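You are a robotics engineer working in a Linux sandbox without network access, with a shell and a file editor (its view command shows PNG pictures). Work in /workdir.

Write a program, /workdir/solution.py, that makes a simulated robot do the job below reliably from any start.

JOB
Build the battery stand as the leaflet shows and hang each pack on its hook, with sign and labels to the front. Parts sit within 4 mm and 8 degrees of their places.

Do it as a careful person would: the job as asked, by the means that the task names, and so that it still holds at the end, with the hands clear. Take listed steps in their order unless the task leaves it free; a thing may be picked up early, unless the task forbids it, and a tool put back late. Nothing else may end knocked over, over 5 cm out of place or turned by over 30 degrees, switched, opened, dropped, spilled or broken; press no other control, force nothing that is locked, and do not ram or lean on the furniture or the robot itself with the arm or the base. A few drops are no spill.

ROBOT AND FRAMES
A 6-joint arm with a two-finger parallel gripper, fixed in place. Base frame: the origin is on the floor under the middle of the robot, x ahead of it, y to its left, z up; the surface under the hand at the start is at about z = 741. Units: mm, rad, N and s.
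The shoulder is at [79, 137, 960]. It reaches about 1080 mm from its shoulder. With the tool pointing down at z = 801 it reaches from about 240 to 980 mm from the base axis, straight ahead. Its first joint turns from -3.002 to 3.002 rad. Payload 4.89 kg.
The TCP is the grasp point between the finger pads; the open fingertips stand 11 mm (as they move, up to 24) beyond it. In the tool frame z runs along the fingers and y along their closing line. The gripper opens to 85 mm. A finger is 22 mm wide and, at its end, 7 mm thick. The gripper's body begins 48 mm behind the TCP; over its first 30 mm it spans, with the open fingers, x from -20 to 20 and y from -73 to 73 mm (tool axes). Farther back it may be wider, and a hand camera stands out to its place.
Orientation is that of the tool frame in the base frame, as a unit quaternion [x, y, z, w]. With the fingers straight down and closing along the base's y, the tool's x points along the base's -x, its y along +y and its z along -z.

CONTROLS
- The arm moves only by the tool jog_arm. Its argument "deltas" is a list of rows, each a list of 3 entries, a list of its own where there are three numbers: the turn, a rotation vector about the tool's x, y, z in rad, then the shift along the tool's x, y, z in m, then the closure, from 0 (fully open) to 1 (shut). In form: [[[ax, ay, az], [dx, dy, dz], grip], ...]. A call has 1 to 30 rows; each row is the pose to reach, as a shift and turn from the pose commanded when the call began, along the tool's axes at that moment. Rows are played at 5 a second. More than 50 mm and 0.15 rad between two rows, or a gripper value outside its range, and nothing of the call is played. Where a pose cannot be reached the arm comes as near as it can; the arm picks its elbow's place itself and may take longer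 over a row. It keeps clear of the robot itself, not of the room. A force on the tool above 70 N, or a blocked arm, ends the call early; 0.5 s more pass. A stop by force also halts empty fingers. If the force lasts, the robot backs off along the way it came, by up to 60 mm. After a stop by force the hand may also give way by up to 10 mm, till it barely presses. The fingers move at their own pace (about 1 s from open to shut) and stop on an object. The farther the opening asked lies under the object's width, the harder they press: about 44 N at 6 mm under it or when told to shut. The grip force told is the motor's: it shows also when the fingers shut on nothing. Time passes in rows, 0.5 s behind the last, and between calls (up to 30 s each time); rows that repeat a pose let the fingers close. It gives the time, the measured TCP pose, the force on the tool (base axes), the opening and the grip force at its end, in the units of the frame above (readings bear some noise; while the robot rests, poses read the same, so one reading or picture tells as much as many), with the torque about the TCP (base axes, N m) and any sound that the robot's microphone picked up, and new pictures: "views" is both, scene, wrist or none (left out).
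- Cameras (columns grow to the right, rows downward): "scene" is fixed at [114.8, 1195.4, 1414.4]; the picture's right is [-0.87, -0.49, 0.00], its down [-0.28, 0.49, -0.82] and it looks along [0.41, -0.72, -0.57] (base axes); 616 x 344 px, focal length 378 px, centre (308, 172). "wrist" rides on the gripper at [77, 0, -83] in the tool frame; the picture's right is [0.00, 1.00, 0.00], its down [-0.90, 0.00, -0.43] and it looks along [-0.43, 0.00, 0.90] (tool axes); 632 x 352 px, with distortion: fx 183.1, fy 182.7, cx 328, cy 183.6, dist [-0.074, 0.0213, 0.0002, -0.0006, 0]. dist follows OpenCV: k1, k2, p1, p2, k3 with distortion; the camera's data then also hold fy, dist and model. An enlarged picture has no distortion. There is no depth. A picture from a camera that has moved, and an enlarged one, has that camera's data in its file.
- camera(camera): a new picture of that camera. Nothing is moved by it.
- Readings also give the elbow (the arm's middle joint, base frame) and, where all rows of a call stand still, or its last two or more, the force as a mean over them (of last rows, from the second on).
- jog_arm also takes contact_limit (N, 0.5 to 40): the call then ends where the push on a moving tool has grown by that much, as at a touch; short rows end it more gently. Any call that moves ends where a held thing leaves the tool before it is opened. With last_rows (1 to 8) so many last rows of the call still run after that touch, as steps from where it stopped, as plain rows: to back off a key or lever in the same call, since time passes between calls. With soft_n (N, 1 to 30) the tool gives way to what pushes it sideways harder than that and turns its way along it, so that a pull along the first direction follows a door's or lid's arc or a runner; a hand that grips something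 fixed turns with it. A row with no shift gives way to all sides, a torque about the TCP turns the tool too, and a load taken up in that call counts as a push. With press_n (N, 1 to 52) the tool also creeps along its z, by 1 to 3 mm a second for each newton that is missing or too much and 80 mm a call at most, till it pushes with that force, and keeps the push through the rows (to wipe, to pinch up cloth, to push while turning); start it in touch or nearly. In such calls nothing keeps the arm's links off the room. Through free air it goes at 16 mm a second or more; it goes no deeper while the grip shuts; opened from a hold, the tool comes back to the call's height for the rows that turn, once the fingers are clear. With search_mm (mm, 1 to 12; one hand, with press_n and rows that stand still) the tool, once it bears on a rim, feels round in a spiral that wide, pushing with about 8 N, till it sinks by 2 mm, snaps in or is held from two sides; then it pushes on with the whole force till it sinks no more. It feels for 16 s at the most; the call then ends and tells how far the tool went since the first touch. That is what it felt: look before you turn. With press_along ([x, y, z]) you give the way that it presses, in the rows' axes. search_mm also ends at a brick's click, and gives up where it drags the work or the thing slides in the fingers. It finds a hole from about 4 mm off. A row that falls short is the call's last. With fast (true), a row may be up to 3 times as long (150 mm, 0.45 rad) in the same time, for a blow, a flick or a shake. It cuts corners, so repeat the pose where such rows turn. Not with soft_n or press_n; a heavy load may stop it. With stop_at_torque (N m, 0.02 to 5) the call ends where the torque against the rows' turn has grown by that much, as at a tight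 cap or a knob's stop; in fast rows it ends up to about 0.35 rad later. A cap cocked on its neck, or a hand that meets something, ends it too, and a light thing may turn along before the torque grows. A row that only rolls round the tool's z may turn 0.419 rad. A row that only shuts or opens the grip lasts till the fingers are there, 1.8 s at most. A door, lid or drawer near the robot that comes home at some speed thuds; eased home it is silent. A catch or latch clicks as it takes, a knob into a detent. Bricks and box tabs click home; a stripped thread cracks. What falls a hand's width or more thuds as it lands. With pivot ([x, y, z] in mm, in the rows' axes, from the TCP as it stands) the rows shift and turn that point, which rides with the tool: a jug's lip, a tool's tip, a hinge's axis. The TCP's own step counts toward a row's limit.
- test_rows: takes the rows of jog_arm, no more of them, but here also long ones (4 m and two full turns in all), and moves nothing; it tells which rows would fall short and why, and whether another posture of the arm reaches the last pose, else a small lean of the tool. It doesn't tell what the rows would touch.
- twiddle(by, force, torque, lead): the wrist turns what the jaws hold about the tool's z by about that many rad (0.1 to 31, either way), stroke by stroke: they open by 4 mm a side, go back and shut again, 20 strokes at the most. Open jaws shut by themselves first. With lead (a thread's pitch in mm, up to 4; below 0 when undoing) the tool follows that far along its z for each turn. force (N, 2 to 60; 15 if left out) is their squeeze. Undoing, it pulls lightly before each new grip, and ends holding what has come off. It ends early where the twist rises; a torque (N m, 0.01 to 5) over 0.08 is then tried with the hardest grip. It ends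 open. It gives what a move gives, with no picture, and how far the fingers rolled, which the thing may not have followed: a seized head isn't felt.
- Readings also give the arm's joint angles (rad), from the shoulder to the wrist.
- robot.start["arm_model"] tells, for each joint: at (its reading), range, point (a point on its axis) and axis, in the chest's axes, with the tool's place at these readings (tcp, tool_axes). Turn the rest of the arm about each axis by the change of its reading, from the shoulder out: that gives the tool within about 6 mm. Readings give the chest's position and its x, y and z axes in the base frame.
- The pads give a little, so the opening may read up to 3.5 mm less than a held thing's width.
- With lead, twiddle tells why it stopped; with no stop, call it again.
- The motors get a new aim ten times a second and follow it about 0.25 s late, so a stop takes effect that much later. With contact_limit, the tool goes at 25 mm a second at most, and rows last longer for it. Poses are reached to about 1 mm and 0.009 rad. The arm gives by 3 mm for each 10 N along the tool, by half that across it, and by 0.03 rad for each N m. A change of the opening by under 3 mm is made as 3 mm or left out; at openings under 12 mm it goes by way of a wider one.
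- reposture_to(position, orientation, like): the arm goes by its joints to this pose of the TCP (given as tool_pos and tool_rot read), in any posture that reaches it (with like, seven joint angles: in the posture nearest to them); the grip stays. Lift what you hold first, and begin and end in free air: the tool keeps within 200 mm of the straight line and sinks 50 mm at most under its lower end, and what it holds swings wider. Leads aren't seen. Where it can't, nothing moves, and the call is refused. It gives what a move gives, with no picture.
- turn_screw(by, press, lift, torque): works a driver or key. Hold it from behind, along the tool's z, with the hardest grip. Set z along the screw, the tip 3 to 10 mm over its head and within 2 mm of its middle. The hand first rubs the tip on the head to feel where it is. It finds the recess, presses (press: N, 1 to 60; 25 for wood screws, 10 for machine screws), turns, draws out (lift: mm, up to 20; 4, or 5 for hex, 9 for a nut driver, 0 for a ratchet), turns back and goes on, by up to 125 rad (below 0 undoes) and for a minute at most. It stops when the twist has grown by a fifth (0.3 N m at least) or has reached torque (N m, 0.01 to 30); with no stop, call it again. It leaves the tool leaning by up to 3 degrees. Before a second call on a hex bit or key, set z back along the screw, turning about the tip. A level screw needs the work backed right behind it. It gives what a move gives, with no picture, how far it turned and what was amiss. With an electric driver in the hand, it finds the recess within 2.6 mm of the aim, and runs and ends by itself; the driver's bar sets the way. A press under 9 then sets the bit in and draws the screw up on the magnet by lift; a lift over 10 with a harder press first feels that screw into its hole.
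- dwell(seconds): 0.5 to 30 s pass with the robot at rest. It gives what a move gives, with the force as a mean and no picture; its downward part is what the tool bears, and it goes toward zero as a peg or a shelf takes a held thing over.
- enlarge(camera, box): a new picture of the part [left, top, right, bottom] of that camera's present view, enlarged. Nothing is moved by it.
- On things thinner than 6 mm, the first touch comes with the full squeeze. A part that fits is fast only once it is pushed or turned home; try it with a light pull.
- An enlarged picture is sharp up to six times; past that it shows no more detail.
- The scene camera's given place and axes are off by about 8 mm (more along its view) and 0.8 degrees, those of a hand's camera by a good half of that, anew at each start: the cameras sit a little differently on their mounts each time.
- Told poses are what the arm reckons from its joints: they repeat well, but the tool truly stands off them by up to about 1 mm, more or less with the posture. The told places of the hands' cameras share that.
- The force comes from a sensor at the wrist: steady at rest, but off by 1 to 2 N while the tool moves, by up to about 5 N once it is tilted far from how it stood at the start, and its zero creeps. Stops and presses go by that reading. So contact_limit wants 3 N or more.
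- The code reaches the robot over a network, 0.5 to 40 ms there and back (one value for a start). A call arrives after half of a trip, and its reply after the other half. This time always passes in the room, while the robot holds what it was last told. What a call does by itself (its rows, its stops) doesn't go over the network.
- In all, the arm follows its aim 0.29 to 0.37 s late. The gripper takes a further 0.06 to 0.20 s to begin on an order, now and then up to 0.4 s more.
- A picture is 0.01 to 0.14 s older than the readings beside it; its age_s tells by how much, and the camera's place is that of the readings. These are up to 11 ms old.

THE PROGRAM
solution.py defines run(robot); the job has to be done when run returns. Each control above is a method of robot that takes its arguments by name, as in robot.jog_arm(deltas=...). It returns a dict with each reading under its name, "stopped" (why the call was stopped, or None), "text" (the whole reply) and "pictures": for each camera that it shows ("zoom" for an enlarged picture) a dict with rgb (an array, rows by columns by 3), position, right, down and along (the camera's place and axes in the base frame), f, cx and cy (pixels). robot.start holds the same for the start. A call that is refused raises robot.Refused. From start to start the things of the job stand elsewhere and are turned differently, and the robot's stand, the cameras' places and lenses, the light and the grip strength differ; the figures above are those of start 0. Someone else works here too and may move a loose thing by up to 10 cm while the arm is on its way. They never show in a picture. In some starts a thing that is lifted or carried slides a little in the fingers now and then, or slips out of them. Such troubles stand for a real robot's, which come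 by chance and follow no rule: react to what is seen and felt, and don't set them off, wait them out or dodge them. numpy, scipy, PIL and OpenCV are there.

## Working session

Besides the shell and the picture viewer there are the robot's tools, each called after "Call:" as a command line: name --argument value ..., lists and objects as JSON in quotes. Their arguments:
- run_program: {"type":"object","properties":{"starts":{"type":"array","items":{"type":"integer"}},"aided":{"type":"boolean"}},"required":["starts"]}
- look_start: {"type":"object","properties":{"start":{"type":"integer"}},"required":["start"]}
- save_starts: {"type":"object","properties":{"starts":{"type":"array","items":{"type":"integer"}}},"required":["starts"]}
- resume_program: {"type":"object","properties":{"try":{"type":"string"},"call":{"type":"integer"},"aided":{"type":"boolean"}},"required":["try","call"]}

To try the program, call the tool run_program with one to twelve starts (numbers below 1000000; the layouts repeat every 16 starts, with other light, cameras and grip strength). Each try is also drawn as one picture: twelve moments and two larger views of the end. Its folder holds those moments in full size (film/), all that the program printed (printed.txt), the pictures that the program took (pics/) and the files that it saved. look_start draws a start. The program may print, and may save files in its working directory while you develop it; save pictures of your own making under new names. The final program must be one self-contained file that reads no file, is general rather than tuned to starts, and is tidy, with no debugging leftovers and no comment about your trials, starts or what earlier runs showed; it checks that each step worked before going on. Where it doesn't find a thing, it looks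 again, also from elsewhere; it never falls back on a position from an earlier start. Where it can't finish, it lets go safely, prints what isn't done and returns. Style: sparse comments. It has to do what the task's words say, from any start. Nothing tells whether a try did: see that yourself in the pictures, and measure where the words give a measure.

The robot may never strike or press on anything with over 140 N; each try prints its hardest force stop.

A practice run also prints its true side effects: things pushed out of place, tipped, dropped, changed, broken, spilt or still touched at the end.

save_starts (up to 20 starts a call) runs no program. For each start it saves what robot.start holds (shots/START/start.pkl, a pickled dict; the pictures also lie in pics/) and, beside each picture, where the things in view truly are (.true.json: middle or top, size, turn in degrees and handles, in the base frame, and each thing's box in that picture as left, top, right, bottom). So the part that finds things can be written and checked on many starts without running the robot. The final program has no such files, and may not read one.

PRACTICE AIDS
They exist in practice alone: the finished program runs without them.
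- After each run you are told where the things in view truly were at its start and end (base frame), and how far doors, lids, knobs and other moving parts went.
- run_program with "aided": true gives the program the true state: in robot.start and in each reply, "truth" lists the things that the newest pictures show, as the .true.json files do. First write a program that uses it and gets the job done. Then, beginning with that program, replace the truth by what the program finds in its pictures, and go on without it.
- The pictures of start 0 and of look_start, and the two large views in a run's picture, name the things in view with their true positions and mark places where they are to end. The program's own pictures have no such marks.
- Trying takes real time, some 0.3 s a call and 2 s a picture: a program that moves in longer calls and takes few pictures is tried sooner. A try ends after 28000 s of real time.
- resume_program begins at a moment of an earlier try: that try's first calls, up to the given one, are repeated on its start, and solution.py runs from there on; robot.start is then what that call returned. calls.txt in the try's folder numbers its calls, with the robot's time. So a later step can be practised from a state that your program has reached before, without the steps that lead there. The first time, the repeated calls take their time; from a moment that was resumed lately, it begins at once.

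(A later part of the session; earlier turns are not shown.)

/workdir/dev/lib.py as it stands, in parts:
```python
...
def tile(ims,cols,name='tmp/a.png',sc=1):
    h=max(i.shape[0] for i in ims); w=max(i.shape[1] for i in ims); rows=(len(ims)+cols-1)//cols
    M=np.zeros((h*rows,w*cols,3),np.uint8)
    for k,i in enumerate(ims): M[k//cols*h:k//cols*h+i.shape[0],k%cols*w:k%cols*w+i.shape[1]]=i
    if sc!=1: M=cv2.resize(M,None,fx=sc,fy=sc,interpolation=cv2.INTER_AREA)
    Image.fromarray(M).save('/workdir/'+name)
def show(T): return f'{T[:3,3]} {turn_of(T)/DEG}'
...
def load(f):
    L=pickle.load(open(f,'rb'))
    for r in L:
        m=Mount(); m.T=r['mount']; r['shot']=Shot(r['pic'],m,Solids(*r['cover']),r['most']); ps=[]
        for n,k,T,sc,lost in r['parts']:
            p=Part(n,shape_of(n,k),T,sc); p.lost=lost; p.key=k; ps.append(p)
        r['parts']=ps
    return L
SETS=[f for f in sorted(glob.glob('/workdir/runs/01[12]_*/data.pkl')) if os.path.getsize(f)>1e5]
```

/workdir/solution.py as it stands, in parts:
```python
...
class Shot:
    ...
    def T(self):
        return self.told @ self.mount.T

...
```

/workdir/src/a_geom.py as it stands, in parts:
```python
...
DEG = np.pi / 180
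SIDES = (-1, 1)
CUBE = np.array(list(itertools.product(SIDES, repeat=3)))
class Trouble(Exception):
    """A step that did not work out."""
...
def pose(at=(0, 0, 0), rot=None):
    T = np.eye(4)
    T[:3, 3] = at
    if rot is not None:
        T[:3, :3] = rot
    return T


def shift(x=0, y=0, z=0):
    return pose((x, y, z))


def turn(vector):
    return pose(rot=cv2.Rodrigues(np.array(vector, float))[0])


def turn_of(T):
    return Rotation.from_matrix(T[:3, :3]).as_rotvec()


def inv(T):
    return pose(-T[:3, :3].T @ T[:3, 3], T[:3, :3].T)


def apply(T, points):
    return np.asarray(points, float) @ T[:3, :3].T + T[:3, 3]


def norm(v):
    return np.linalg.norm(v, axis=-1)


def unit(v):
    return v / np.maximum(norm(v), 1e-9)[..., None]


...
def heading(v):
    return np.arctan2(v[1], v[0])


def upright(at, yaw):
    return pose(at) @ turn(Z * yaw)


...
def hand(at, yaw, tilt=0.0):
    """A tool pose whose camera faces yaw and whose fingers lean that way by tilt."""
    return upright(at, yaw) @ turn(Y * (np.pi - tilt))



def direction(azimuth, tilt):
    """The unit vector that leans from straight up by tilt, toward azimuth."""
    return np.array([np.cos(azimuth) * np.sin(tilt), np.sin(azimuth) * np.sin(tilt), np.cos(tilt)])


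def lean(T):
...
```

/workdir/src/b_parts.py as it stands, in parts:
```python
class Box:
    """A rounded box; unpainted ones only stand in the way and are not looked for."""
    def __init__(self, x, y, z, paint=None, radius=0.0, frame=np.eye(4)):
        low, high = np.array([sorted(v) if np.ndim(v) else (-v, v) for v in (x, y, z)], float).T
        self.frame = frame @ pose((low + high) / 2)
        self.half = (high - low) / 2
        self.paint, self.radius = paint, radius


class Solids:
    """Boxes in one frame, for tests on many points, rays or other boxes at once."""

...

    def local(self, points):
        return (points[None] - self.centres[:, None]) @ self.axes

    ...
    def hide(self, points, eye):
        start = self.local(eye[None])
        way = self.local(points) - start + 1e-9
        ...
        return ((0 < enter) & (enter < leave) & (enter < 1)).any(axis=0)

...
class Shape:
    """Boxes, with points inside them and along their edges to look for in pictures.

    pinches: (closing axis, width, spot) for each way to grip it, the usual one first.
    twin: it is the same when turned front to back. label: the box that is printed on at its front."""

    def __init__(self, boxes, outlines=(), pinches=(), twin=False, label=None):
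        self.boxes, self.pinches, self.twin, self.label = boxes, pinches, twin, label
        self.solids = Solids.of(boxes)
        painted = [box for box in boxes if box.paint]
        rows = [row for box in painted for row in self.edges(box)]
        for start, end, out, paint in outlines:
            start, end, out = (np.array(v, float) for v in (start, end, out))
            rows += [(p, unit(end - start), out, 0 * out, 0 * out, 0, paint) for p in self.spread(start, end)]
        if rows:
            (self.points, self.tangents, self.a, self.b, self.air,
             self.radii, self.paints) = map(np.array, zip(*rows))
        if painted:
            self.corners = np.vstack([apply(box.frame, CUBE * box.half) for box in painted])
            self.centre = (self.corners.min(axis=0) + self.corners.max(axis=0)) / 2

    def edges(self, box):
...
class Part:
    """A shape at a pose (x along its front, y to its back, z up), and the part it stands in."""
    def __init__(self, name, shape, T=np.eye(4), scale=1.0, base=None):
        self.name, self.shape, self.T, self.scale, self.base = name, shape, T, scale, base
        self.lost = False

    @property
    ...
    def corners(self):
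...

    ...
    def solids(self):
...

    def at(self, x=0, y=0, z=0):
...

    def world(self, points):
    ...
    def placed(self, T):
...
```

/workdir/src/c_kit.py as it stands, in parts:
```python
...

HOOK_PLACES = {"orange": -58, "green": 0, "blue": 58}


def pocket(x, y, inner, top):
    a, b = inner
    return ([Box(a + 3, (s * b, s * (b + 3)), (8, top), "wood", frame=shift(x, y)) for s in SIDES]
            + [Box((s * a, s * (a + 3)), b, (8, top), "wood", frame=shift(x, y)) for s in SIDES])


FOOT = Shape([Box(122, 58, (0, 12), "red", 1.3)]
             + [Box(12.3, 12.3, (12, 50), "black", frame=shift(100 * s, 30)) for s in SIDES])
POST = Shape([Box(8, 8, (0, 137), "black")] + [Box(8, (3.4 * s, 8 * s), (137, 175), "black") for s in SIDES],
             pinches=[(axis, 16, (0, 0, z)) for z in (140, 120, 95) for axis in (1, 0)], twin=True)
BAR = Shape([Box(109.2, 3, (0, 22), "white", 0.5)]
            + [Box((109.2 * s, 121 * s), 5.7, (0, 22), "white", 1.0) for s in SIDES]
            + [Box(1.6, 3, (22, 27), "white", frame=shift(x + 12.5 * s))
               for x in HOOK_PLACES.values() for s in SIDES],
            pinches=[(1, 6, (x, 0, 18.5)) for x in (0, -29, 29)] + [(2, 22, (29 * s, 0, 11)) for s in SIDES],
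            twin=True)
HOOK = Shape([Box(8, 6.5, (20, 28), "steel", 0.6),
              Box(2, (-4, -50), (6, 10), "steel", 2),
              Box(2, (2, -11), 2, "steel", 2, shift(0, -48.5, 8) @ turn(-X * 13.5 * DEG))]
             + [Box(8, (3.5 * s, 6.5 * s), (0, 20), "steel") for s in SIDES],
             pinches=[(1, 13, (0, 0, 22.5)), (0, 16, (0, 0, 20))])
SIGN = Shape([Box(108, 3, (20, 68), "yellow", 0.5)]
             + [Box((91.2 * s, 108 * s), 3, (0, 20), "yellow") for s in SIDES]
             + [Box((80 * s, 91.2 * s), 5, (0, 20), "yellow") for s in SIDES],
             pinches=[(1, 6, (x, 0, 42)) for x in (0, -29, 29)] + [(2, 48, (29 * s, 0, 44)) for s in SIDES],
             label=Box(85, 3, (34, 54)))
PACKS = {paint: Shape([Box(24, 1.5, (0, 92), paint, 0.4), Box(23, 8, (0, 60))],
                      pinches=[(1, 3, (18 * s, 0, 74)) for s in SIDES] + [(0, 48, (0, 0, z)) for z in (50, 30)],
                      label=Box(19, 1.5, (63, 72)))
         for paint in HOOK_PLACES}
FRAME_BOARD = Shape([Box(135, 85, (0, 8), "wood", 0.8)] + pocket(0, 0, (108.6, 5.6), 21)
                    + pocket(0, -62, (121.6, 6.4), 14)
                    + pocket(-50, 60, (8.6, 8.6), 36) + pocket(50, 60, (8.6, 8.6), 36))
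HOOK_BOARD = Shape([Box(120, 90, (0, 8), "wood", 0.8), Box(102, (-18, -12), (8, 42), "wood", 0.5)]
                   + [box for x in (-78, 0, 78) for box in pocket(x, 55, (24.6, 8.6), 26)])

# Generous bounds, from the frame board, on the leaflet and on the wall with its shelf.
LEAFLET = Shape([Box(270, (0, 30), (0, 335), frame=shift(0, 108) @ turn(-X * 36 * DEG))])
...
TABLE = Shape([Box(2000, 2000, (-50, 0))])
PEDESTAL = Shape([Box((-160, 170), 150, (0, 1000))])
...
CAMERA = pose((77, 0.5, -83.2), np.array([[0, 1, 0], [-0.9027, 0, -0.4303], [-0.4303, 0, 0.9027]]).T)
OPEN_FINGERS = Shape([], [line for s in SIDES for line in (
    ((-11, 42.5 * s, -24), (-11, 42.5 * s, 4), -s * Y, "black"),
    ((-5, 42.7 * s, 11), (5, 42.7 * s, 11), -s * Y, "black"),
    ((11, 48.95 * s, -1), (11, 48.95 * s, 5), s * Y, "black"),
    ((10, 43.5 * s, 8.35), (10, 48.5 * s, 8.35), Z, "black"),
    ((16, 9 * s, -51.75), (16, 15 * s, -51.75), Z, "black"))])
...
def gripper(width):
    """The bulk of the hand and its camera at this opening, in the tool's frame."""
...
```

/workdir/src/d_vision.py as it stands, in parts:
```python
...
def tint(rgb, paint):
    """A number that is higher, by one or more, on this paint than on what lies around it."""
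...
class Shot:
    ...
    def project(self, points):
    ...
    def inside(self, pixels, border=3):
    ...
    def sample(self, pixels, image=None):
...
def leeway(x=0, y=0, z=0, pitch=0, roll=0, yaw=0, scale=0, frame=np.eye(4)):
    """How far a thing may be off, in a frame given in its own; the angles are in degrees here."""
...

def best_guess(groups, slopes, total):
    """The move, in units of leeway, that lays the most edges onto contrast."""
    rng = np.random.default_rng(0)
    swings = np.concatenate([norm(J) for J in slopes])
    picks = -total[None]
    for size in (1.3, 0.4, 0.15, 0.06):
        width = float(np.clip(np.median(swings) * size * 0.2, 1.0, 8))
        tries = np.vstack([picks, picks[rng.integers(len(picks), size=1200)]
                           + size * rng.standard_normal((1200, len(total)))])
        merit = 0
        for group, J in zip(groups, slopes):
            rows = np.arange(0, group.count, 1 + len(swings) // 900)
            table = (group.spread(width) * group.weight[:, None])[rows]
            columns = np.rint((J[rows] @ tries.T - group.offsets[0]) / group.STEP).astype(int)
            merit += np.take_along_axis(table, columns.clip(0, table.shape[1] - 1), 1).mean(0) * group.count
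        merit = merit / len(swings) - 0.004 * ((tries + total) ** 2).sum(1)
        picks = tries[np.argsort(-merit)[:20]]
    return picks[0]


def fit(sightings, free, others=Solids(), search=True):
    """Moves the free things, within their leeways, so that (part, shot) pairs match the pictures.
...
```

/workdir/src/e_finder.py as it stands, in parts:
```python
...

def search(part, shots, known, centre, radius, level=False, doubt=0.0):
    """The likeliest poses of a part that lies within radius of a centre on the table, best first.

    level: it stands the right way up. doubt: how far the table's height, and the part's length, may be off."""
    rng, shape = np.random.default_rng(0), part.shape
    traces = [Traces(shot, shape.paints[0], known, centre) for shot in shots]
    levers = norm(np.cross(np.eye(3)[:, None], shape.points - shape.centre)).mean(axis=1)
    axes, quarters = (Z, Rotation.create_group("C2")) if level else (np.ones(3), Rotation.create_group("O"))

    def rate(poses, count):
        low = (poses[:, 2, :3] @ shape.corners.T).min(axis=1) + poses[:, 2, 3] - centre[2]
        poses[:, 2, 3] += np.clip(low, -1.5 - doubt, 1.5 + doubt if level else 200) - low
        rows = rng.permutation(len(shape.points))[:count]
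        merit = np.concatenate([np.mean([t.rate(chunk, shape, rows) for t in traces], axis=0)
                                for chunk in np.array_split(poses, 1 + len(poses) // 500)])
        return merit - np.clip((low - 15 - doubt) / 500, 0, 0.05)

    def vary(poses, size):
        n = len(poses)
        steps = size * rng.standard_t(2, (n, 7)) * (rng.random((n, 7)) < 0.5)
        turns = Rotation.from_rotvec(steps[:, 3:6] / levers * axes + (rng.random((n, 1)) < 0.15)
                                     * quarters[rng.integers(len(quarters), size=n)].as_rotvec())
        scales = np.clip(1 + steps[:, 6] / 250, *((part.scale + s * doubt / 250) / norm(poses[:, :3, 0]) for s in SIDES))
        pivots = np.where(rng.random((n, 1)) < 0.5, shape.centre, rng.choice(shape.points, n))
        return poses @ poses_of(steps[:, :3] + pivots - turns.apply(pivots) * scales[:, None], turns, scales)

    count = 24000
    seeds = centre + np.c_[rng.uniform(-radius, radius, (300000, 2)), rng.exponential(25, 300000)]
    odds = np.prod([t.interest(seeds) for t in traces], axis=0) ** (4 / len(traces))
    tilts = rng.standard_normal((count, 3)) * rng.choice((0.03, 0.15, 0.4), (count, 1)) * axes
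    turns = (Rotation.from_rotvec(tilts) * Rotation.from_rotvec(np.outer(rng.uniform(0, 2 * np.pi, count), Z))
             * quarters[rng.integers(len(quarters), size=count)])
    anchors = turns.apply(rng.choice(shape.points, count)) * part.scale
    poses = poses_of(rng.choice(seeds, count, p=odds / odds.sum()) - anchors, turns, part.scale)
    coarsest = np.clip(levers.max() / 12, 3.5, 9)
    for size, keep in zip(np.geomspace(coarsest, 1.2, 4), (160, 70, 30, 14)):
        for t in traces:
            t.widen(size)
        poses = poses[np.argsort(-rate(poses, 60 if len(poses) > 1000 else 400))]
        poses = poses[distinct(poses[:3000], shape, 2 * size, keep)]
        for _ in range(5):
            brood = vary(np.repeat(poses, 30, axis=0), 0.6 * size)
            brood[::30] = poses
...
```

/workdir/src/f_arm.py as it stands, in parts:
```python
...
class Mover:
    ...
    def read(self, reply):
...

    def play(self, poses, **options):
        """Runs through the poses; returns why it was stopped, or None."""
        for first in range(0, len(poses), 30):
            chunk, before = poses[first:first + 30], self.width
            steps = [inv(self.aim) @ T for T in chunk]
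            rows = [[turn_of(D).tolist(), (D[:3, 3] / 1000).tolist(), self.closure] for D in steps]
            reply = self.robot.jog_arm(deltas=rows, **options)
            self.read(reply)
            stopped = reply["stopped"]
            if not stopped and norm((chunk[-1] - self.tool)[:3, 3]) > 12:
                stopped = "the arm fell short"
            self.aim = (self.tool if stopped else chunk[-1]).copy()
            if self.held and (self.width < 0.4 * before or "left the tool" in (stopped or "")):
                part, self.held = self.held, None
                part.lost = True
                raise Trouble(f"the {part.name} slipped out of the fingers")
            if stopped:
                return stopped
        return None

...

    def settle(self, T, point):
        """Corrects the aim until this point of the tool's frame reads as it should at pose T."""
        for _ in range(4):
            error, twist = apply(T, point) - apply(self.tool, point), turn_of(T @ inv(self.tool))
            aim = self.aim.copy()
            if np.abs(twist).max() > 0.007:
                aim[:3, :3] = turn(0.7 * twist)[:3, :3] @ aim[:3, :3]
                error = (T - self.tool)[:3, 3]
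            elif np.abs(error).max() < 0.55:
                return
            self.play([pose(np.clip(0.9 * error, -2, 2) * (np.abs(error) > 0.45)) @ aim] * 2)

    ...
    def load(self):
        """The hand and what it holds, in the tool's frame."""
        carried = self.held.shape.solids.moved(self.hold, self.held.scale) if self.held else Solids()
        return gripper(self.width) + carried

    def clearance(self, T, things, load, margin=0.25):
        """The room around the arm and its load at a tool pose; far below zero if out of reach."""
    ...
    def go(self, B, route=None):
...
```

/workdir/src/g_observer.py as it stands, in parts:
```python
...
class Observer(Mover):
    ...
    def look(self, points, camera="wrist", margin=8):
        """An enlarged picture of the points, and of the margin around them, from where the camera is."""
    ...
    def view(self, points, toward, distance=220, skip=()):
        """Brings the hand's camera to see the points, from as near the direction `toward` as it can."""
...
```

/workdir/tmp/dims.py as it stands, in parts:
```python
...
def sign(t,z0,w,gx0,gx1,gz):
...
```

View /workdir/start0/pics/000_scene.png

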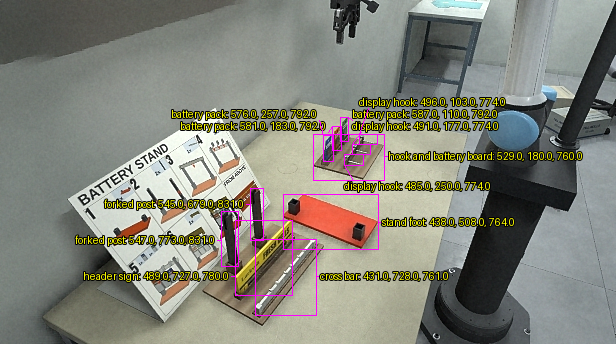

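```bash
cd /workdir && ls runs/010_start1 | head -20; ls runs/010_start1/film | head -30; ls tmp | head -80; cat old/src1/d_kit.py | grep -n -i "peg\|hole"; python3 -c "
import pickle
s=pickle.load(open('shots/0/start.pkl','rb'))
print({k:(v if k not in('pictures','arm_model','text') else '..') for k,v in s.items()})
"; cat shots/2/pics/*scene*.true.json | head -c 3000
```

```text
calls.txt
film
film.png
fit000_0.jpg
fit001_0.jpg
fit001_1.jpg
fit002_0.jpg
fit002_1.jpg
fit003_0.jpg
fit003_1.jpg
fit004_0.jpg
fit005_0.jpg
fit005_1.jpg
fit006_0.jpg
fit007_0.jpg
fit008_0.jpg
fit009_0.jpg
fit010_0.jpg
fit011_0.jpg
fit011_1.jpg
00_0s.png
01_33s.png
02_63s.png
03_97s.png
04_137s.png
05_183s.png
06_242s.png
07_270s.png
08_306s.png
09_349s.png
10_393s.png
11_429s.png
a.png
b.png
c.png
cal.py
dims.py
f.txt
far.png
m0.png
m1.png
n.txt
near.png
t.py
3:PEG = [(0, -66, 12.2), (0, -48.5, 8), (0, -32.5, 8)]
4:HOLE = np.array([0, 0, 82])
16:                 [(HOLE + 5.1 * a, HOLE + 5.1 * b, -a, paint) for a, b in zip(ring, ring[1:])][:0])
27:              Box(2, (2, -11), 2, "steel", 2, pose(PEG[1]) @ turn(-X * 13.5 * DEG))]
{'stopped': None, 'text': '..', 'clock': 0.0, 'tool_pos': [626.0, 57.9, 1095.0], 'tool_rot': [0.0, 1.0, 0.0, 0.0], 'contact_force': [0.0, 0.0, 0.0], 'moment': [0.0, 0.0, 0.0], 'grip_width': 85.1, 'gripper_force': 0.0, 'joint angles': [-0.136, 0.15, 0.0, 1.532, 1.681, 1.571, -0.136], 'elbow': [123.9, -2.0, 1380.0], 'chest position': [0.3, -0.0, 960.0], 'chest axes': [[1.0, 0.0, 0.0], [0.0, 1.0, 0.0], [0.0, 0.0, 1.0]], 'pictures': '..', 'arm_model': '..'}
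{"time_s": 0.0, "things": [{"name": "stand foot", "centre": [546.0, 248.0, 756.0], "size": [240.0, 114.0, 49.0], "yaw": 132.0, "tilt": 0, "foot_top_z": [732.0, 781.0], "box": [303, 165, 370, 247]}, {"name": "forked post", "centre": [690.0, 582.0, 826.0], "size": [16.0, 16.0, 172.0], "yaw": -98.0, "tilt": 0, "foot_top_z": [739.0, 912.0], "box": [204, 239, 225, 283]}, {"name": "forked post", "centre": [677.0, 484.0, 826.0], "size": [16.0, 16.0, 172.0], "yaw": -98.0, "tilt": 0, "foot_top_z": [739.0, 912.0], "box": [237, 207, 253, 252]}, {"name": "cross bar", "centre": [588.0, 397.0, 745.0], "size": [238.0, 11.0, 27.0], "yaw": 175.0, "tilt": 0, "foot_top_z": [732.0, 758.0], "box": [257, 217, 339, 265]}, {"name": "header sign", "centre": [625.0, 541.0, 773.0], "size": [213.0, 10.0, 67.0], "yaw": -98.0, "tilt": 0, "foot_top_z": [739.0, 806.0], "box": [220, 233, 283, 317]}, {"name": "display hook", "centre": [534.0, 35.0, 767.0], "size": [16.0, 65.0, 28.0], "yaw": -88.0, "tilt": 1, "foot_top_z": [752.0, 781.0], "box": [355, 144, 376, 157]}, {"name": "battery pack", "centre": [630.0, -39.0, 785.0], "size": [47.0, 16.0, 91.0], "yaw": -88.0, "tilt": 0, "foot_top_z": [739.0, 830.0], "box": [341, 109, 350, 136]}, {"name": "display hook", "centre": [536.0, -42.0, 767.0], "size": [16.0, 65.0, 28.0], "yaw": -88.0, "tilt": 1, "foot_top_z": [752.0, 781.0], "box": [363, 129, 383, 141]}, {"name": "battery pack", "centre": [632.0, -116.0, 785.0], "size": [47.0, 16.0, 91.0], "yaw": -88.0, "tilt": 0, "foot_top_z": [739.0, 830.0], "box": [349, 96, 358, 122]}, {"name": "display hook", "centre": [538.0, -118.0, 767.0], "size": [16.0, 65.0, 28.0], "yaw": -88.0, "tilt": 1, "foot_top_z": [752.0, 781.0], "box": [370, 116, 390, 127]}, {"name": "battery pack", "centre": [628.0, 38.0, 785.0], "size": [47.0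, 16.0, 91.0], "yaw": -88.0, "tilt": 0, "foot_top_z": [739.0, 830.0], "box": [332, 123, 343, 151]}, {"name": "hook and battery board", "centre": [576.0, -41.0, 752.0], "size": [236.0, 177.0, 41.0], "yaw": -88.0, "tilt": 0, "foot_top_z": [732.0, 773.0], "box": [322, 113, 397, 173]}]}
```

View /workdir/runs/010_start1/film.png

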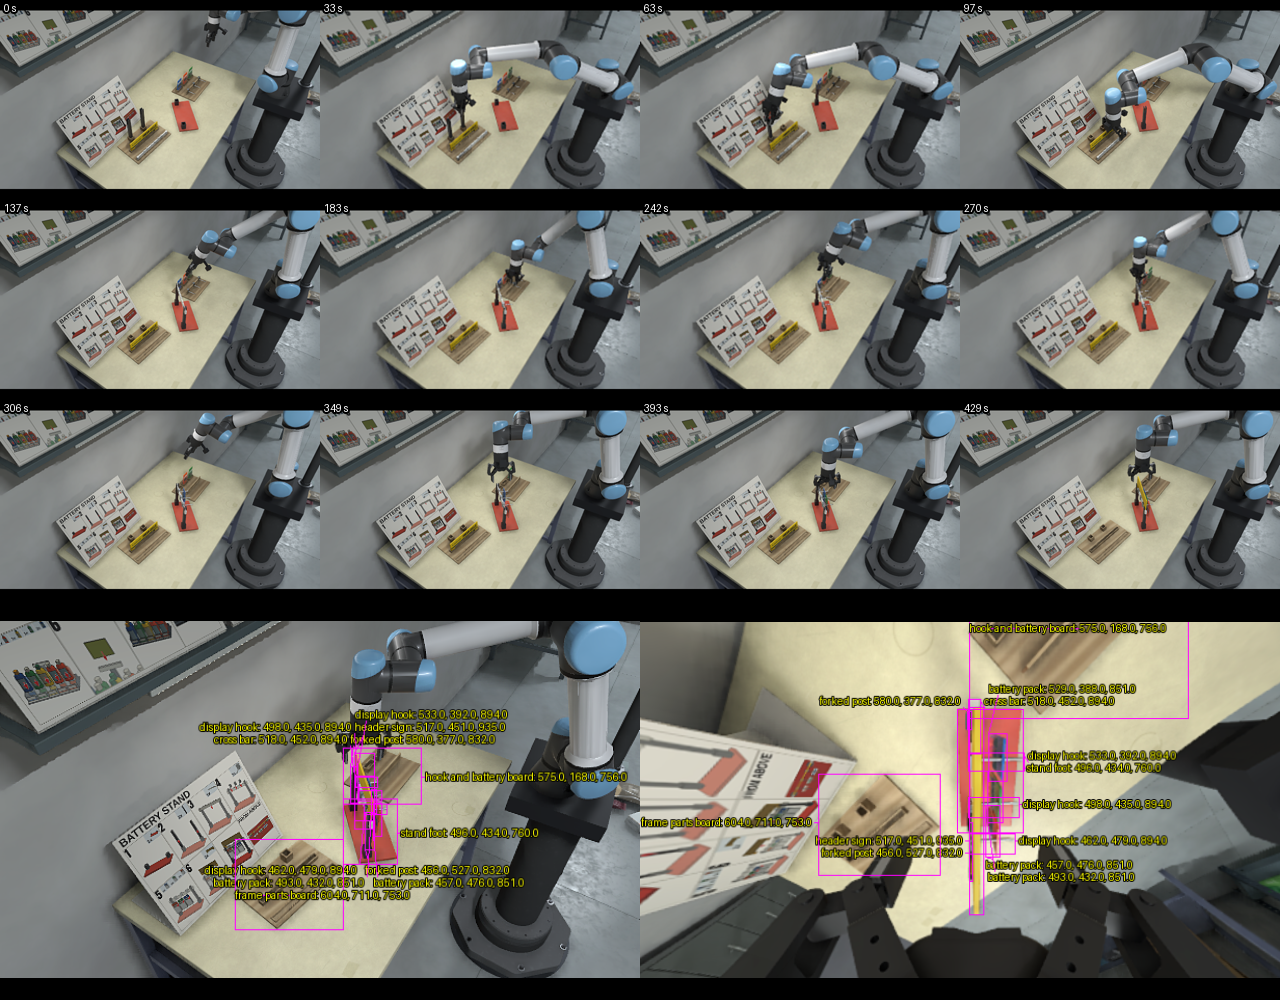

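```bash
cd /workdir && sed -n 1,12p runs/010_start1/calls.txt | cut -c1-400; grep -h EXTRA runs/010_start*/printed.txt | cut -c1-160 | sed 's/[-0-9.]\+/N/g' | sort | uniq -c | sort -rn | head; grep -h -i "lowered\|TROUBLE\|STOP" runs/010_start{0,6,7}/printed.txt | cut -c1-260
```

```text
1 0.0 s enlarge
2 0.1 s enlarge
3 0.1 s enlarge
4 3.5 s jog_arm
5 3.5 s enlarge
6 7.6 s jog_arm
7 7.6 s enlarge
8 13.9 s jog_arm
9 13.9 s enlarge
10 14.0 s camera
11 14.3 s camera
12 17.0 s jog_arm
    593 EXTRA {'mean force': [N, N, N]}
     54 EXTRA {'stopped in row N': "the force on the tool changed by as much as was asked; the commanded pose now lies on the row's line, as far along as the tool got"
      6 EXTRA {'stopped in row N': "the force on the tool changed by as much as was asked; the commanded pose now lies on the row's line, as far along as the tool got"}
      1 EXTRA {'stopped in row N': 'the held thing left the tool; the commanded pose is now the measured one'}
EXTRA {'stopped in row 21': "the force on the tool changed by as much as was asked; the commanded pose now lies on the row's line, as far along as the tool got"}
  lowered stopped in row 21: the force on the tool changed by as much as was asked; the commanded pose now lies on the row's line, as far along as the tool got [-0.   0.2  0.7] [-0.  -0.  -0.1] [0.1 0.3 0.8] [-0.07, 0.07, 0.01]
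EXTRA {'stopped in row 21': "the force on the tool changed by as much as was asked; the commanded pose now lies on the row's line, as far along as the tool got"}
  lowered stopped in row 21: the force on the tool changed by as much as was asked; the commanded pose now lies on the row's line, as far along as the tool got [-0.5 -0.2  0.4] [0.1 0.  0.4] [-0.1  0.4  0.2] [-0.05, -0.05, 0.0]
EXTRA {'stopped in row 5': 'the held thing left the tool; the commanded pose is now the measured one'}
STOP clock: 110.9
stopped in row 5: the held thing left the tool; the commanded pose is now the measured one
TROUBLE stopped in row 5: the held thing left the tool; the commanded pose is now the measured one
EXTRA {'stopped in row 11': "the force on the tool changed by as much as was asked; the commanded pose now lies on the row's line, as far along as the tool got"}
  lowered stopped in row 11: the force on the tool changed by as much as was asked; the commanded pose now lies on the row's line, as far along as the tool got [-1.  -0.3 22. ] [-0.   0.1 -0.1] [ 0.  -0.5  2. ] [0.12, 0.04, 0.0]
TROUBLE jamgrep: runs/010_start0/printed.txt: No such file or directory
```

```bash
cd /workdir && cat > tmp/t.py <<'E'
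exec(open('dev/lib.py').read())
ims=[]
for f in SETS:
    L=load(f); R=[r for r in L if r['tag'][0]=='near']
    for i in range(0,len(R),3):
        p=R[i]['parts'][R[i]['tag'][1]]
        if p.name=='pack':
            for r in R[i:i+3]:
                im=r['pic']['rgb']; c=r['shot'].project(np.array(r['tag'][2]['centre']))*r['pic']['f']/r['shot'].f
                h=int(62*r['pic']['f']/norm(r['shot'].T[:3,3]-r['tag'][2]['centre']))
                ims.append(cv2.resize(cv2.getRectSubPix(im,(2*h,2*h),tuple(map(float,c))),(210,210)))
tile(ims[:30],6); print(len(ims))
E
python3 tmp/t.py
```

```text
18
```

View /workdir/tmp/a.png

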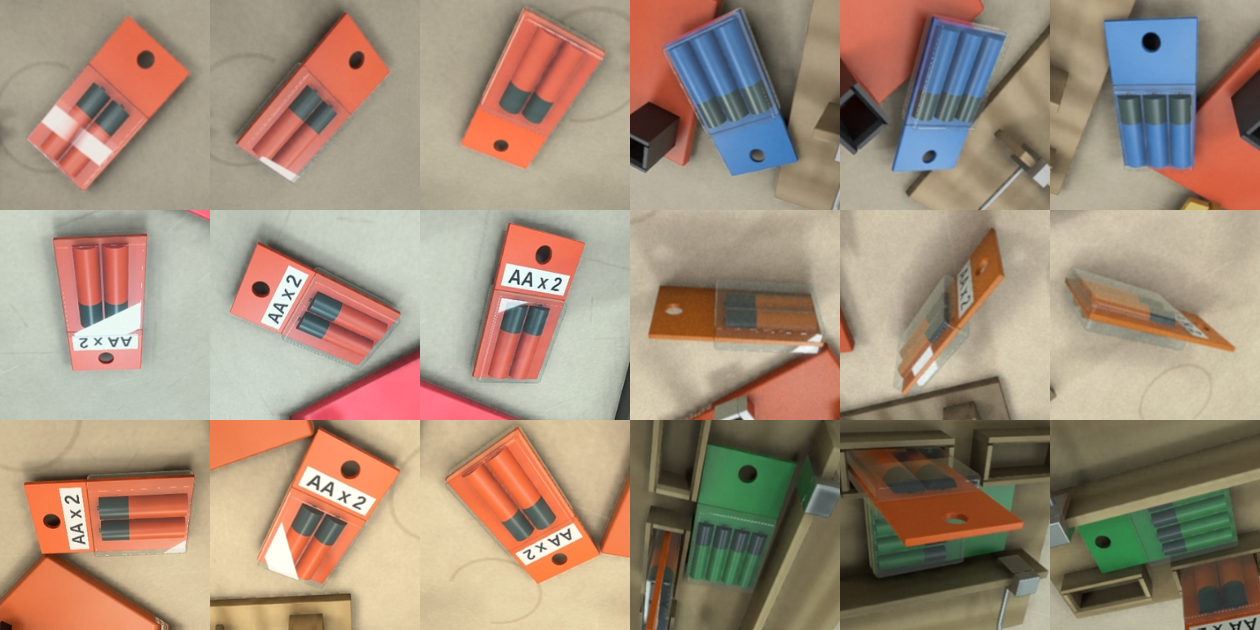

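```bash
cd /workdir && df -h . | tail -1; du -sh runs; ls runs/012_start3/pics | head -12; ls runs/012_start3/pics | wc -l; grep -c enlarge runs/012_start3/calls.txt; f=$(ls runs/012_start3/pics/*zoom*.json | head -1); echo $f; cat $f | head -c 900; ls runs/010_start1/pics | wc -l; grep -c enlarge runs/010_start1/calls.txt
```

```text
/dev/vda        252G  2.3G   79G   3% /
878M	runs
000_scene.json
000_scene.png
000_wrist.json
000_wrist.png
002_zoom.json
002_zoom.png
003_zoom.json
003_zoom.png
004_zoom.json
004_zoom.png
005_zoom.json
005_zoom.png
68
32
runs/012_start3/pics/002_zoom.json
{"position": [217.3, 374.4, 1186.5], "right": [-0.9211, 0.3891, -0.0007], "down": [0.3356, 0.7952, 0.5051], "along": [0.1971, 0.465, -0.8631], "f": 304.7, "cx": 315.1, "cy": 24.4, "age_s": 0.107}236
78
```

```bash
cd /workdir && cp -r src old/src2 && python3 - <<'E'
import re
def sub(f,a,b,n=1):
    s=open(f).read(); assert s.count(a)>=1,(f,a); open(f,'w').write(s.replace(a,b) if n==0 else s.replace(a,b,n))
f='src/a_geom.py'
sub(f,'''tilt))



def direction''','''tilt))


def direction''')
open(f,'a').write('''

def ring(centre, radius):
    return centre + radius * np.array([direction(a * DEG, 90 * DEG) for a in range(0, 360, 30)])


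FLIP = turn(Z * np.pi)
QUARTER_TURNS = sorted((pose(rot=R.round()) for R in Rotation.create_group("O").as_matrix()),
                       key=lambda T: (-T[2, 2], -np.trace(T)))
''')
f='src/b_parts.py'
sub(f,'''        self.paint, self.radius = paint, radius
''','''        self.paint, self.radius = paint, radius

    def moved(self, T):
        return Box(*self.half, self.paint, self.radius, T @ self.frame)
''')
sub(f,'''    pinches: (closing axis, width, spot) for each way to grip it, the usual one first.
    twin: it is the same when turned front to back. label: the box that is printed on at its front."""

    def __init__(self, boxes, outlines=(), pinches=(), twin=False, label=None):
        self.boxes, self.pinches, self.twin, self.label = boxes, pinches, twin, label
''','''    least: the share of its edges that has to show for it to count as seen.
    pinches: (closing axis, width, spot) for each way to grip it, the usual one first.
    marks: (patch, busy) for patches on its front and back that show print or a hole, or are plain.
    twin: it is the same when turned front to back. level: it stands flat on the table."""

    def __init__(self, boxes, least=0.0, outlines=(), pinches=(), marks=(), twin=False, level=False):
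        self.boxes, self.least, self.pinches, self.marks = boxes, least, pinches, marks
        self.twin, self.level = twin, level
''')
sub(f,'''        painted = [box for box in boxes if box.paint]
        rows = [row for box in painted for''','''        self.painted = [box for box in boxes if box.paint]
        rows = [row for box in self.painted for''')
sub(f,'''        if painted:
            self.corners = np.vstack([apply(box.frame, CUBE * box.half) for box in painted])
            self.centre = (self.corners.min(axis=0) + self.corners.max(axis=0)) / 2
''','''        if self.painted:
            self.corners = np.vstack([apply(box.frame, CUBE * box.half) for box in self.painted])
            self.centre = (self.corners.min(axis=0) + self.corners.max(axis=0)) / 2
            self.size = np.ptp(self.corners, axis=0)
            self.levers = norm(np.cross(np.eye(3)[:, None], self.points - self.centre)).mean(axis=1)
''')
sub(f,'''        self.lost = False
''','''        self.lost, self.shots = False, []
''')
sub(f,'''    def local(self, points):''','''    def bottom(self):
        return (self.centres[:, 2] - (np.abs(self.axes[:, 2]) * self.halves).sum(axis=1)).min()

    def local(self, points):''')
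f='src/c_kit.py'
s=open(f).read()
a=s.index('HOOK_PLACES ='); b=s.index('TABLE = ')
s=s[:a]+'''HOOK_PLACES = {"orange": -58, "green": 0, "blue": 58}
HOLE = np.array([0, 0, 82])
PEG = [(0, -72, 12.2), (0, -64, 11.7), (0, -48.5, 8), (0, -32.5, 8)]


def pocket(x, y, inner, top):
    a, b = inner
    return ([Box(a + 3, (s * b, s * (b + 3)), (8, top), "wood", frame=shift(x, y)) for s in SIDES]
            + [Box((s * a, s * (a + 3)), b, (8, top), "wood", frame=shift(x, y)) for s in SIDES])


FOOT = Shape([Box(122, 58, (0, 12), "red", 1.3)]
             + [Box(12.3, 12.3, (12, 50), "black", frame=shift(100 * s, 30)) for s in SIDES],
             least=0.6, level=True)
POST = Shape([Box(8, 8, (0, 137), "black")] + [Box(8, (3.4 * s, 8 * s), (137, 175), "black") for s in SIDES],
             least=0.45, pinches=[(axis, 16, (0, 0, z)) for z in (140, 120, 95) for axis in (1, 0)], twin=True)
BAR = Shape([Box(109.2, 3, (0, 22), "white", 0.5)]
            + [Box((109.2 * s, 121 * s), 5.7, (0, 22), "white", 1.0) for s in SIDES]
            + [Box(1.6, 3, (22, 27), "white", frame=shift(x + 12.5 * s))
               for x in HOOK_PLACES.values() for s in SIDES],
            least=0.42, twin=True,
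            pinches=[(1, 6, (x, 0, 18.5)) for x in (0, -29, 29)] + [(2, 22, (29 * s, 0, 11)) for s in SIDES])
HOOK = Shape([Box(8, 6.5, (20, 28), "steel", 0.6),
              Box(2, (-4, -50), (6, 10), "steel", 2),
              Box(2, (2, -11), 2, "steel", 2, shift(0, -48.5, 8) @ turn(-X * 13.5 * DEG))]
             + [Box(8, (3.5 * s, 6.5 * s), (0, 20), "steel") for s in SIDES],
             least=0.35, pinches=[(1, 13, (0, 0, 22.5)), (0, 16, (0, 0, 20))])
SIGN = Shape([Box(108, 3, (20, 68), "yellow", 0.5)]
             + [Box((91.2 * s, 108 * s), 3, (0, 20), "yellow") for s in SIDES]
             + [Box((80 * s, 91.2 * s), 5, (0, 20), "yellow") for s in SIDES],
             least=0.5, marks=[(Box(85, (3 * s, 3 * s), (34, 54)), s < 0) for s in SIDES],
             pinches=[(1, 6, (x, 0, 42)) for x in (0, -29, 29)] + [(2, 48, (29 * s, 0, 44)) for s in SIDES])
PACKS = {paint: Shape([Box(24, 1.5, (0, 92), paint, 0.4), Box(23, 8, (0, 60))], least=0.5,
                      pinches=[(1, 3, (18 * s, 0, 74)) for s in SIDES] + [(0, 48, (0, 0, z)) for z in (50, 30)],
                      marks=[(Box(19, (1.5 * s, 1.5 * s), (63, 72)), s < 0) for s in SIDES]
                      + [(Box(7, (1.5 * s, 1.5 * s), (76, 89)), True) for s in SIDES])
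         for paint in HOOK_PLACES}
FRAME_BOARD = Shape([Box(135, 85, (0, 8), "wood", 0.8)] + pocket(0, 0, (108.6, 5.6), 21)
                    + pocket(0, -62, (121.6, 6.4), 14)
                    + pocket(-50, 60, (8.6, 8.6), 36) + pocket(50, 60, (8.6, 8.6), 36), least=0.35, level=True)
HOOK_BOARD = Shape([Box(120, 90, (0, 8), "wood", 0.8), Box(102, (-18, -12), (8, 42), "wood", 0.5)]
                   + [box for x in (-78, 0, 78) for box in pocket(x, 55, (24.6, 8.6), 26)],
                   least=0.35, level=True)

# Where the parts come on their boards.
RACKS = {FRAME_BOARD: [("post", POST, (-50, 60, 8)), ("post", POST, (50, 60, 8)),
                       ("cross bar", BAR, (0, -62, 8)), ("sign", SIGN, (0, 0, 8))],
         HOOK_BOARD: [("hook", HOOK, (x, -15, 22)) for x in (-78, 0, 78)]
         + [(f"{paint} pack", PACKS[paint], (x, 55, 8)) for paint, x in zip(PACKS, (0, 78, -78))]}

# Generous bounds, from the boards, on the leaflet and on the wall with its shelf.
LEAFLET = Shape([Box(270, (0, 30), (0, 335), frame=shift(0, 108) @ turn(-X * 36 * DEG))])
WALL = Shape([Box(1500, (340, 600), (0, 1200)), Box(1500, (140, 600), (570, 1200))])
'''+s[b:]
s=s.replace('OPEN_FINGERS = Shape([], [line','OPEN_FINGERS = Shape([], outlines=[line')
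open(f,'w').write(s)

f='src/d_vision.py'
sub(f,'''def best_guess(''','''def slack(shape):
    """How far a part may be off where it was last seen."""
    angles = np.minimum(1.5 / shape.levers / DEG, 2.5) * (Z if shape.level else 1)
    return leeway(1.5, 1.5, 0.2 if shape.level else 0.8, *angles, frame=pose(shape.centre))


def best_guess(''')
open(f,'a').write('''

def colours(part, patch, shot, others):
    """The colours that a shot shows on a patch of a part's front or back; None if it doesn't show."""
    grid = np.array(list(itertools.product(np.linspace(-1, 1, 25), [0], np.linspace(-1, 1, 9))))
    outward, eye = part.T[:3, 1] * np.sign(patch.frame[1, 3]), shot.T[:3, 3]
    points = part.world(apply(patch.frame, grid * patch.half))
    pixels = shot.project(points)
    seen = shot.inside(pixels) & ~(others + shot.cover).hide(points, eye) & (unit(eye - points) @ outward > 0.2)
    return shot.sample(pixels[seen]) if seen.mean() > 0.5 else None


def markings(part, shots, others):
    """How well the part's print, holes and plain patches agree with the shots, from -1 to 1."""
    votes = []
    for (patch, busy), shot in itertools.product(part.shape.marks, shots):
        rgb = colours(part, patch, shot, others)
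        if rgb is not None:
            votes.append(np.tanh(np.log(np.log(rgb + 12).std(axis=0).max() / 0.09 + 1e-6)) * (1 if busy else -1))
    return np.mean(votes) if votes else 0.0
''')
f='src/e_finder.py'
sub(f,'''radius, level=False, doubt=0.0):''','''radius, doubt=0.0):''')
sub(f,'''    level: it stands the right way up. doubt:''','''    doubt:''')
sub(f,'''    levers = norm(np.cross(np.eye(3)[:, None], shape.points - shape.centre)).mean(axis=1)
    axes, quarters = (Z, Rotation.create_group("C2")) if level else (np.ones(3), Rotation.create_group("O"))
''','''    axes, quarters = Z if shape.level else np.ones(3), Rotation.create_group("C2" if shape.level else "O")
''')
sub(f,'if level else 200','if shape.level else 200')
sub(f,'/ levers * axes','/ shape.levers * axes'); sub(f,'np.clip(levers.max()','np.clip(shape.levers.max()')
f='src/f_arm.py'
sub(f,'''            self.aim = (self.tool if stopped else chunk[-1]).copy()
''','''            self.anchor(chunk[-1])
''')
sub(f,'''    def play(self, poses''','''    def anchor(self, T):
        """Takes T for the commanded pose, as far as the readings bear that out."""
        self.aim = T.copy()
        if norm((T - self.tool)[:3, 3]) > 1.2:
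            self.aim[:3, 3] = self.tool[:3, 3]
        if norm(turn_of(T @ inv(self.tool))) > 0.014:
            self.aim[:3, :3] = self.tool[:3, :3]

    def play(self, poses''')
sub(f,'''        """The hand and what it holds, in the tool's frame."""
        carried = self.held.shape.solids.moved(self.hold, self.held.scale) if self.held else Solids()
        return gripper(self.width) + carried
''','''        """The hand and what it holds, with room for that to slide, in the tool's frame."""
        carried = self.held.shape.solids.moved(self.hold, self.held.scale) if self.held else Solids()
        return gripper(self.width) + carried + carried.moved(shift(z=15))
''')
sub(f,'''    def settle(self''','''    def weigh(self):
        self.play([self.aim] * 3)
        return self.force

    def settle(self''')
E
cat >> src/g_observer.py <<'E'

    def tour(self, points, azimuths, tilt=35, distance=220, skip=()):
        """Stops at views of the points from these azimuths, in degrees from the robot's side."""
        near = self.chain.bearing(points.mean(axis=0)) + np.pi
        ways = [direction(near + azimuth * DEG, tilt * DEG) for azimuth in azimuths]
        for toward in sorted(ways, key=lambda way: way @ (points.mean(axis=0) - self.tool[:3, 3])):
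            yield self.view(points, toward, distance, skip)

    def screens(self, part):
        return sum((p.solids for p in self.parts if p.shape.painted and not p.lost and p is not part), Solids())

    def riders(self, part):
        return [p for p in self.parts if p.base is part]

    def update(self, part, T):
        """Moves a part of the model, with all that stands in it."""
        for rider in self.riders(part):
            self.update(rider, T @ inv(part.T) @ rider.T)
        part.T = T

    def match(self, part, T, shots, room, search=True):
        """The score and pose of the best fit of the part near pose T."""
        guess = part.placed(T)
        return fit([(guess, shot) for shot in shots], {guess: room}, self.screens(part), search), guess.T

    def confirm(self, part):
        """Whether the part is still in its place, as seen from where the camera is; refines its pose."""
        shot, room = self.look(part.corners, margin=12), slack(part.shape)
        score, T = self.match(part, part.T, [shot], 1.5 * room)
        sight = unit(part.centre - shot.T[:3, 3])
        if score < 0.8 * part.shape.least or norm(np.cross(sight, part.placed(T).centre - part.centre)) > 3.5:
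            return False
        self.update(part, self.match(part, part.T, part.shots + [shot] * 2, 0.5 * room)[1])
        return True

    def measure(self, *parts):
        """Fits the parts to new pictures; returns those that are not where they were thought to be."""
        points = np.vstack([part.corners for part in parts])
        views = [[self.look(part.corners, margin=14) for part in parts] for _ in self.tour(points, (-50, 50), skip=parts)]
        missing = []
        for part, shots in zip(parts, zip(*views)):
            part.shots = list(shots)
            score, T = self.match(part, part.T, shots, slack(part.shape))
            if score > part.shape.least and markings(part.placed(T), shots, self.screens(part)) > -0.1:
                self.update(part, T)
            else:
                missing.append(part)
        return missing

    def locate(self, *parts):
        """Makes sure of where the parts are, wherever that may be."""
        known = [part for part in parts if not part.lost]
        missing = self.measure(*known) if known else []
        bases = {part.base for part in missing} - {None}
        if bases:
            for base in bases:
                self.locate(base)
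            missing = self.measure(*missing)
        for part in parts:
            if part.lost or part in missing:
                self.find(part)

    def floor(self, point):
        return np.r_[point[:2], self.table.T[2, 3]]

    def family(self, part):
        return [part] + [p for rider in self.riders(part) for p in self.family(rider)]

    def find(self, part):
        """Searches the table for a part, beginning where it was last."""
        family = self.family(part)
        for member in family:
            member.lost = True
        for centre in [part.centre] + [p.centre for p in self.parts if p.shape.level and p is not part]:
            centre = self.floor(centre)
            shots = [self.look(ring(centre, 230)) for _ in self.tour(ring(centre, 160), (-120, 0, 120), 25, 380)]
            visited = []
            for _, lead in search(part, shots, self.things(), centre, 260):
                if len(visited) < 2 and all(norm(lead.centre - spot) > 30 for spot in visited):
                    visited.append(lead.centre)
                    if self.examine(part, lead):
                        for member in family:
                            member.lost = False
                        part.base = None
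                        return
        raise Trouble(f"the {part.name} is nowhere to be seen")

    def examine(self, part, lead):
        """Looks closely where the part seems to lie, and takes its pose if it is there."""
        shape, radius = part.shape, norm(part.shape.size) / 2 + 25
        points = np.vstack([ring(lead.centre, 0.7 * radius), lead.corners])
        part.shots = [self.look(points, margin=20) for _ in self.tour(points, (-120, 0, 120))]
        guesses = [lead] + [guess for _, guess in search(part, part.shots, self.things(), self.floor(lead.centre), radius)]
        best = lead.T
        for _ in range(2):
            fits = [self.match(part, guess.T, part.shots, slack(shape)) for guess in guesses]
            score, best = max(fits, key=lambda f: f[0] + 0.3 * markings(part.placed(f[1]), part.shots, self.screens(part)))
            middle = pose(shape.centre * part.scale)
            guesses = [part.placed(best @ middle @ Q @ inv(middle)) for Q in QUARTER_TURNS
                       if np.allclose(np.abs(apply(Q, shape.size)), shape.size) and (Q[2, 2] == 1 or not shape.level)]
        if score > shape.least:
            self.update(part, best)
        return score > shape.least
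E
cat > src/g_survey.py <<'E'


class Surveyor(Observer):
    """Finds the foot, the boards and the cameras' true poses before the work begins."""

    def lookout(self, bearing):
        self.go(hand(np.r_[self.chain.points[0, :2], 1110] + 490 * direction(bearing, 90 * DEG), bearing, 10 * DEG))

    def panorama(self, bearing):
        self.lookout(bearing)
        return self.look(ring(self.floor(self.chain.points[0] + 620 * direction(bearing, 90 * DEG)), 450))

    def sight_fingers(self):
        """Sets the hand's camera by how it sees the open fingers."""
        fingers, mount = Part("fingers", OPEN_FINGERS, self.tool), self.mounts["wrist"]
        points = OPEN_FINGERS.points
        groups = [points] + [points[s * points[:, 1] > 30] for s in SIDES]
        sightings = [(fingers, self.look(fingers.world(group), margin=16)) for group in groups]
        fits = []
        for y, z in itertools.product((-4, 4), range(-12, 13, 6)):
            mount.T = shift(0, y, z)
            fit(sightings[:1], {mount: leeway(4, 3, 3, 0.5, 0.5, 0.5)})
            fits.append((fit(sightings, {mount: leeway(1, 1, 1, 0.3, 0.3, 0.3)}), mount.T))
        mount.T = max(fits, key=lambda f: f[0])[1]
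        return sightings

    def spot(self, part, looks, shots, centre, radius, doubt):
        """Searches the shots for a level part; `looks` is its shape with all that it carries."""
        fits = []
        for merit, guess in search(part, shots, self.things(), centre, radius, doubt):
            for T in (guess.T, guess.T @ FLIP):
                found = Part(part.name, looks, T, guess.scale)
                room = leeway(2, 2, 1.5, 0, 0, 1, 0.004)
                score = fit([(found, shot) for shot in shots], {found: room}, self.screens(None))
                fits.append((score + merit, score, found))
        _, score, found = max(fits, key=lambda f: f[0])
        return found if score > looks.least else None

    def spot_foot(self):
        first = self.chain.bearing(self.tool[:3, 3])
        for bearing in (first, 0, 0.6, -0.6, 1.2, -1.2):
            shot = self.panorama(bearing)
            foot = self.spot(Part("foot", FOOT, scale=0.96), FOOT, [shot], self.floor(self.tool[:3, 3]), 700, 14)
            if foot:
                return foot
        raise Trouble("the foot is nowhere to be seen")

    def spot_board(self, shape, foot, shots):
        boxes = [box.moved(pose(spot)) for _, kind, spot in RACKS[shape] for box in kind.boxes]
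        looks = Shape(shape.boxes + boxes, shape.least, level=True)
        for offsets in ((), (-50, 50), (-15, 15)):
            shots += [self.panorama(self.chain.bearing(foot.centre) + offset * DEG) for offset in offsets]
            board = self.spot(Part("board", shape, scale=foot.scale), looks, shots, foot.T[:3, 3], 550, 2)
            if board:
                return board
        raise Trouble("a parts board is nowhere to be seen")

    def calibrate(self, foot, fingers, shots):
        """Fits the foot and the hand's camera to each other, in views from all round."""
        mount, sightings = self.mounts["wrist"], [(foot, shot) for shot in shots]
        fit(sightings, {foot: leeway(3, 3, 3, 0, 0, 1, 0.005), mount: leeway(0.5, 0.5, 0.3, 0.4, 0.4, 0.1)})
        fit(fingers * 6 + sightings,
            {foot: leeway(1, 1, 1, 0, 0, 0.5, 0.005), mount: leeway(0.7, 0.7, 0.5, 0.3, 0.3, 0.1)})
        self.table.T = shift(z=foot.T[2, 3])
        if min(self.match(foot, foot.T, [shot], 0.2 * slack(FOOT), False)[0] for shot in shots) < FOOT.least:
            raise Trouble("the views of the foot don't agree")

    def circle(self, foot):
        """Pictures of the foot with the hand turned three ways."""
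        bearing = self.chain.bearing(foot.centre)
        for yaw, tilt in ((-85, 5), (0, 30), (85, 5)):
            poses = (hand(foot.centre, bearing + share * yaw * DEG, tilt * DEG)
                     @ pose(-CAMERA[:3, 3] - distance * direction(np.pi, 10 * DEG))
                     for share in (1, 0.7, 0.4) for distance in (300, 350, 400))
            things, load = self.things(), self.load()
            self.go(next((T for T in poses if self.clearance(T, things, load) > 25), self.aim))
            yield self.look(foot.corners, margin=20)

    def survey(self):
        """Returns the foot; the other parts go into the model where their boards should hold them."""
        self.parts = [part for part in self.parts if part.shape in (TABLE, PEDESTAL)]
        self.lookout(self.chain.bearing(self.tool[:3, 3]))
        fingers = self.sight_fingers()
        foot = self.spot_foot()
        self.parts.append(foot)
        shots, close = [], []
        for offset in (-28, 0, 28):
            shots.append(self.panorama(self.chain.bearing(foot.centre) + offset * DEG))
            close.append(self.look(foot.corners, margin=45))
        again = self.spot(foot, FOOT, close, self.floor(foot.centre), 150, 14)
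        if not again:
            raise Trouble("the foot is not where it seemed to be")
        foot.T, foot.scale = again.T, again.scale
        self.calibrate(foot, fingers, close)
        boards = {}
        for shape in RACKS:
            boards[shape] = self.spot_board(shape, foot, shots)
            self.parts.append(boards[shape])
            if shape is FRAME_BOARD:
                self.parts.append(Part("leaflet", LEAFLET, boards[shape].T))
        a, b = (board.T for board in boards.values())
        line = (b - a)[:3, 3] * np.sign((b - a)[:3, 3] @ a[:3, 0])
        self.parts.append(Part("wall", WALL, upright((a + b)[:3, 3] / 2, heading(line))))
        self.calibrate(foot, fingers, close + list(self.circle(foot)))
        for board in boards.values():
            board.scale = foot.scale
            T = pose(self.floor(board.T[:3, 3]), board.T[:3, :3])
            board.T = self.match(board, T, shots, 2 * slack(board.shape))[1]
        self.sight_scene([foot, *boards.values()])
        for shape, board in boards.items():
            board.shape = shape
            self.parts += [Part(name, kind, board.at(*spot), foot.scale, board) for name, kind, spot in RACKS[shape]]
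        self.sort_packs(shots)
        return foot

    def sight_scene(self, parts):
        """Sets the fixed camera by how it sees these parts."""
        mount = self.mounts["scene"]
        wide = self.look(np.vstack([part.corners for part in parts]), "scene", 50)
        fit([(part, wide) for part in parts], {mount: leeway(6, 6, 12, 0.7, 0.7, 0.7)})
        fit([(part, self.look(part.corners, "scene", 20)) for part in parts], {mount: leeway(2, 2, 4, 0.1, 0.1, 0.2)})

    def sort_packs(self, shots):
        """Tells by their colours which pack stands in which pocket."""
        packs = [part for part in self.parts if part.shape in PACKS.values()]

        def likeness(pack, T):
            seen = [colours(pack.placed(T), Box(18, (-1.5, -1.5), (25, 88)), shot, Solids()) for shot in shots]
            return sum(np.median(tint(rgb, pack.shape.paints[0])) for rgb in seen if rgb is not None)

        order = max(itertools.permutations(pack.T for pack in packs), key=lambda poses: sum(map(likeness, packs, poses)))
        for pack, T in zip(packs, order):
            pack.T = T
E
```

```text
(no output)
```

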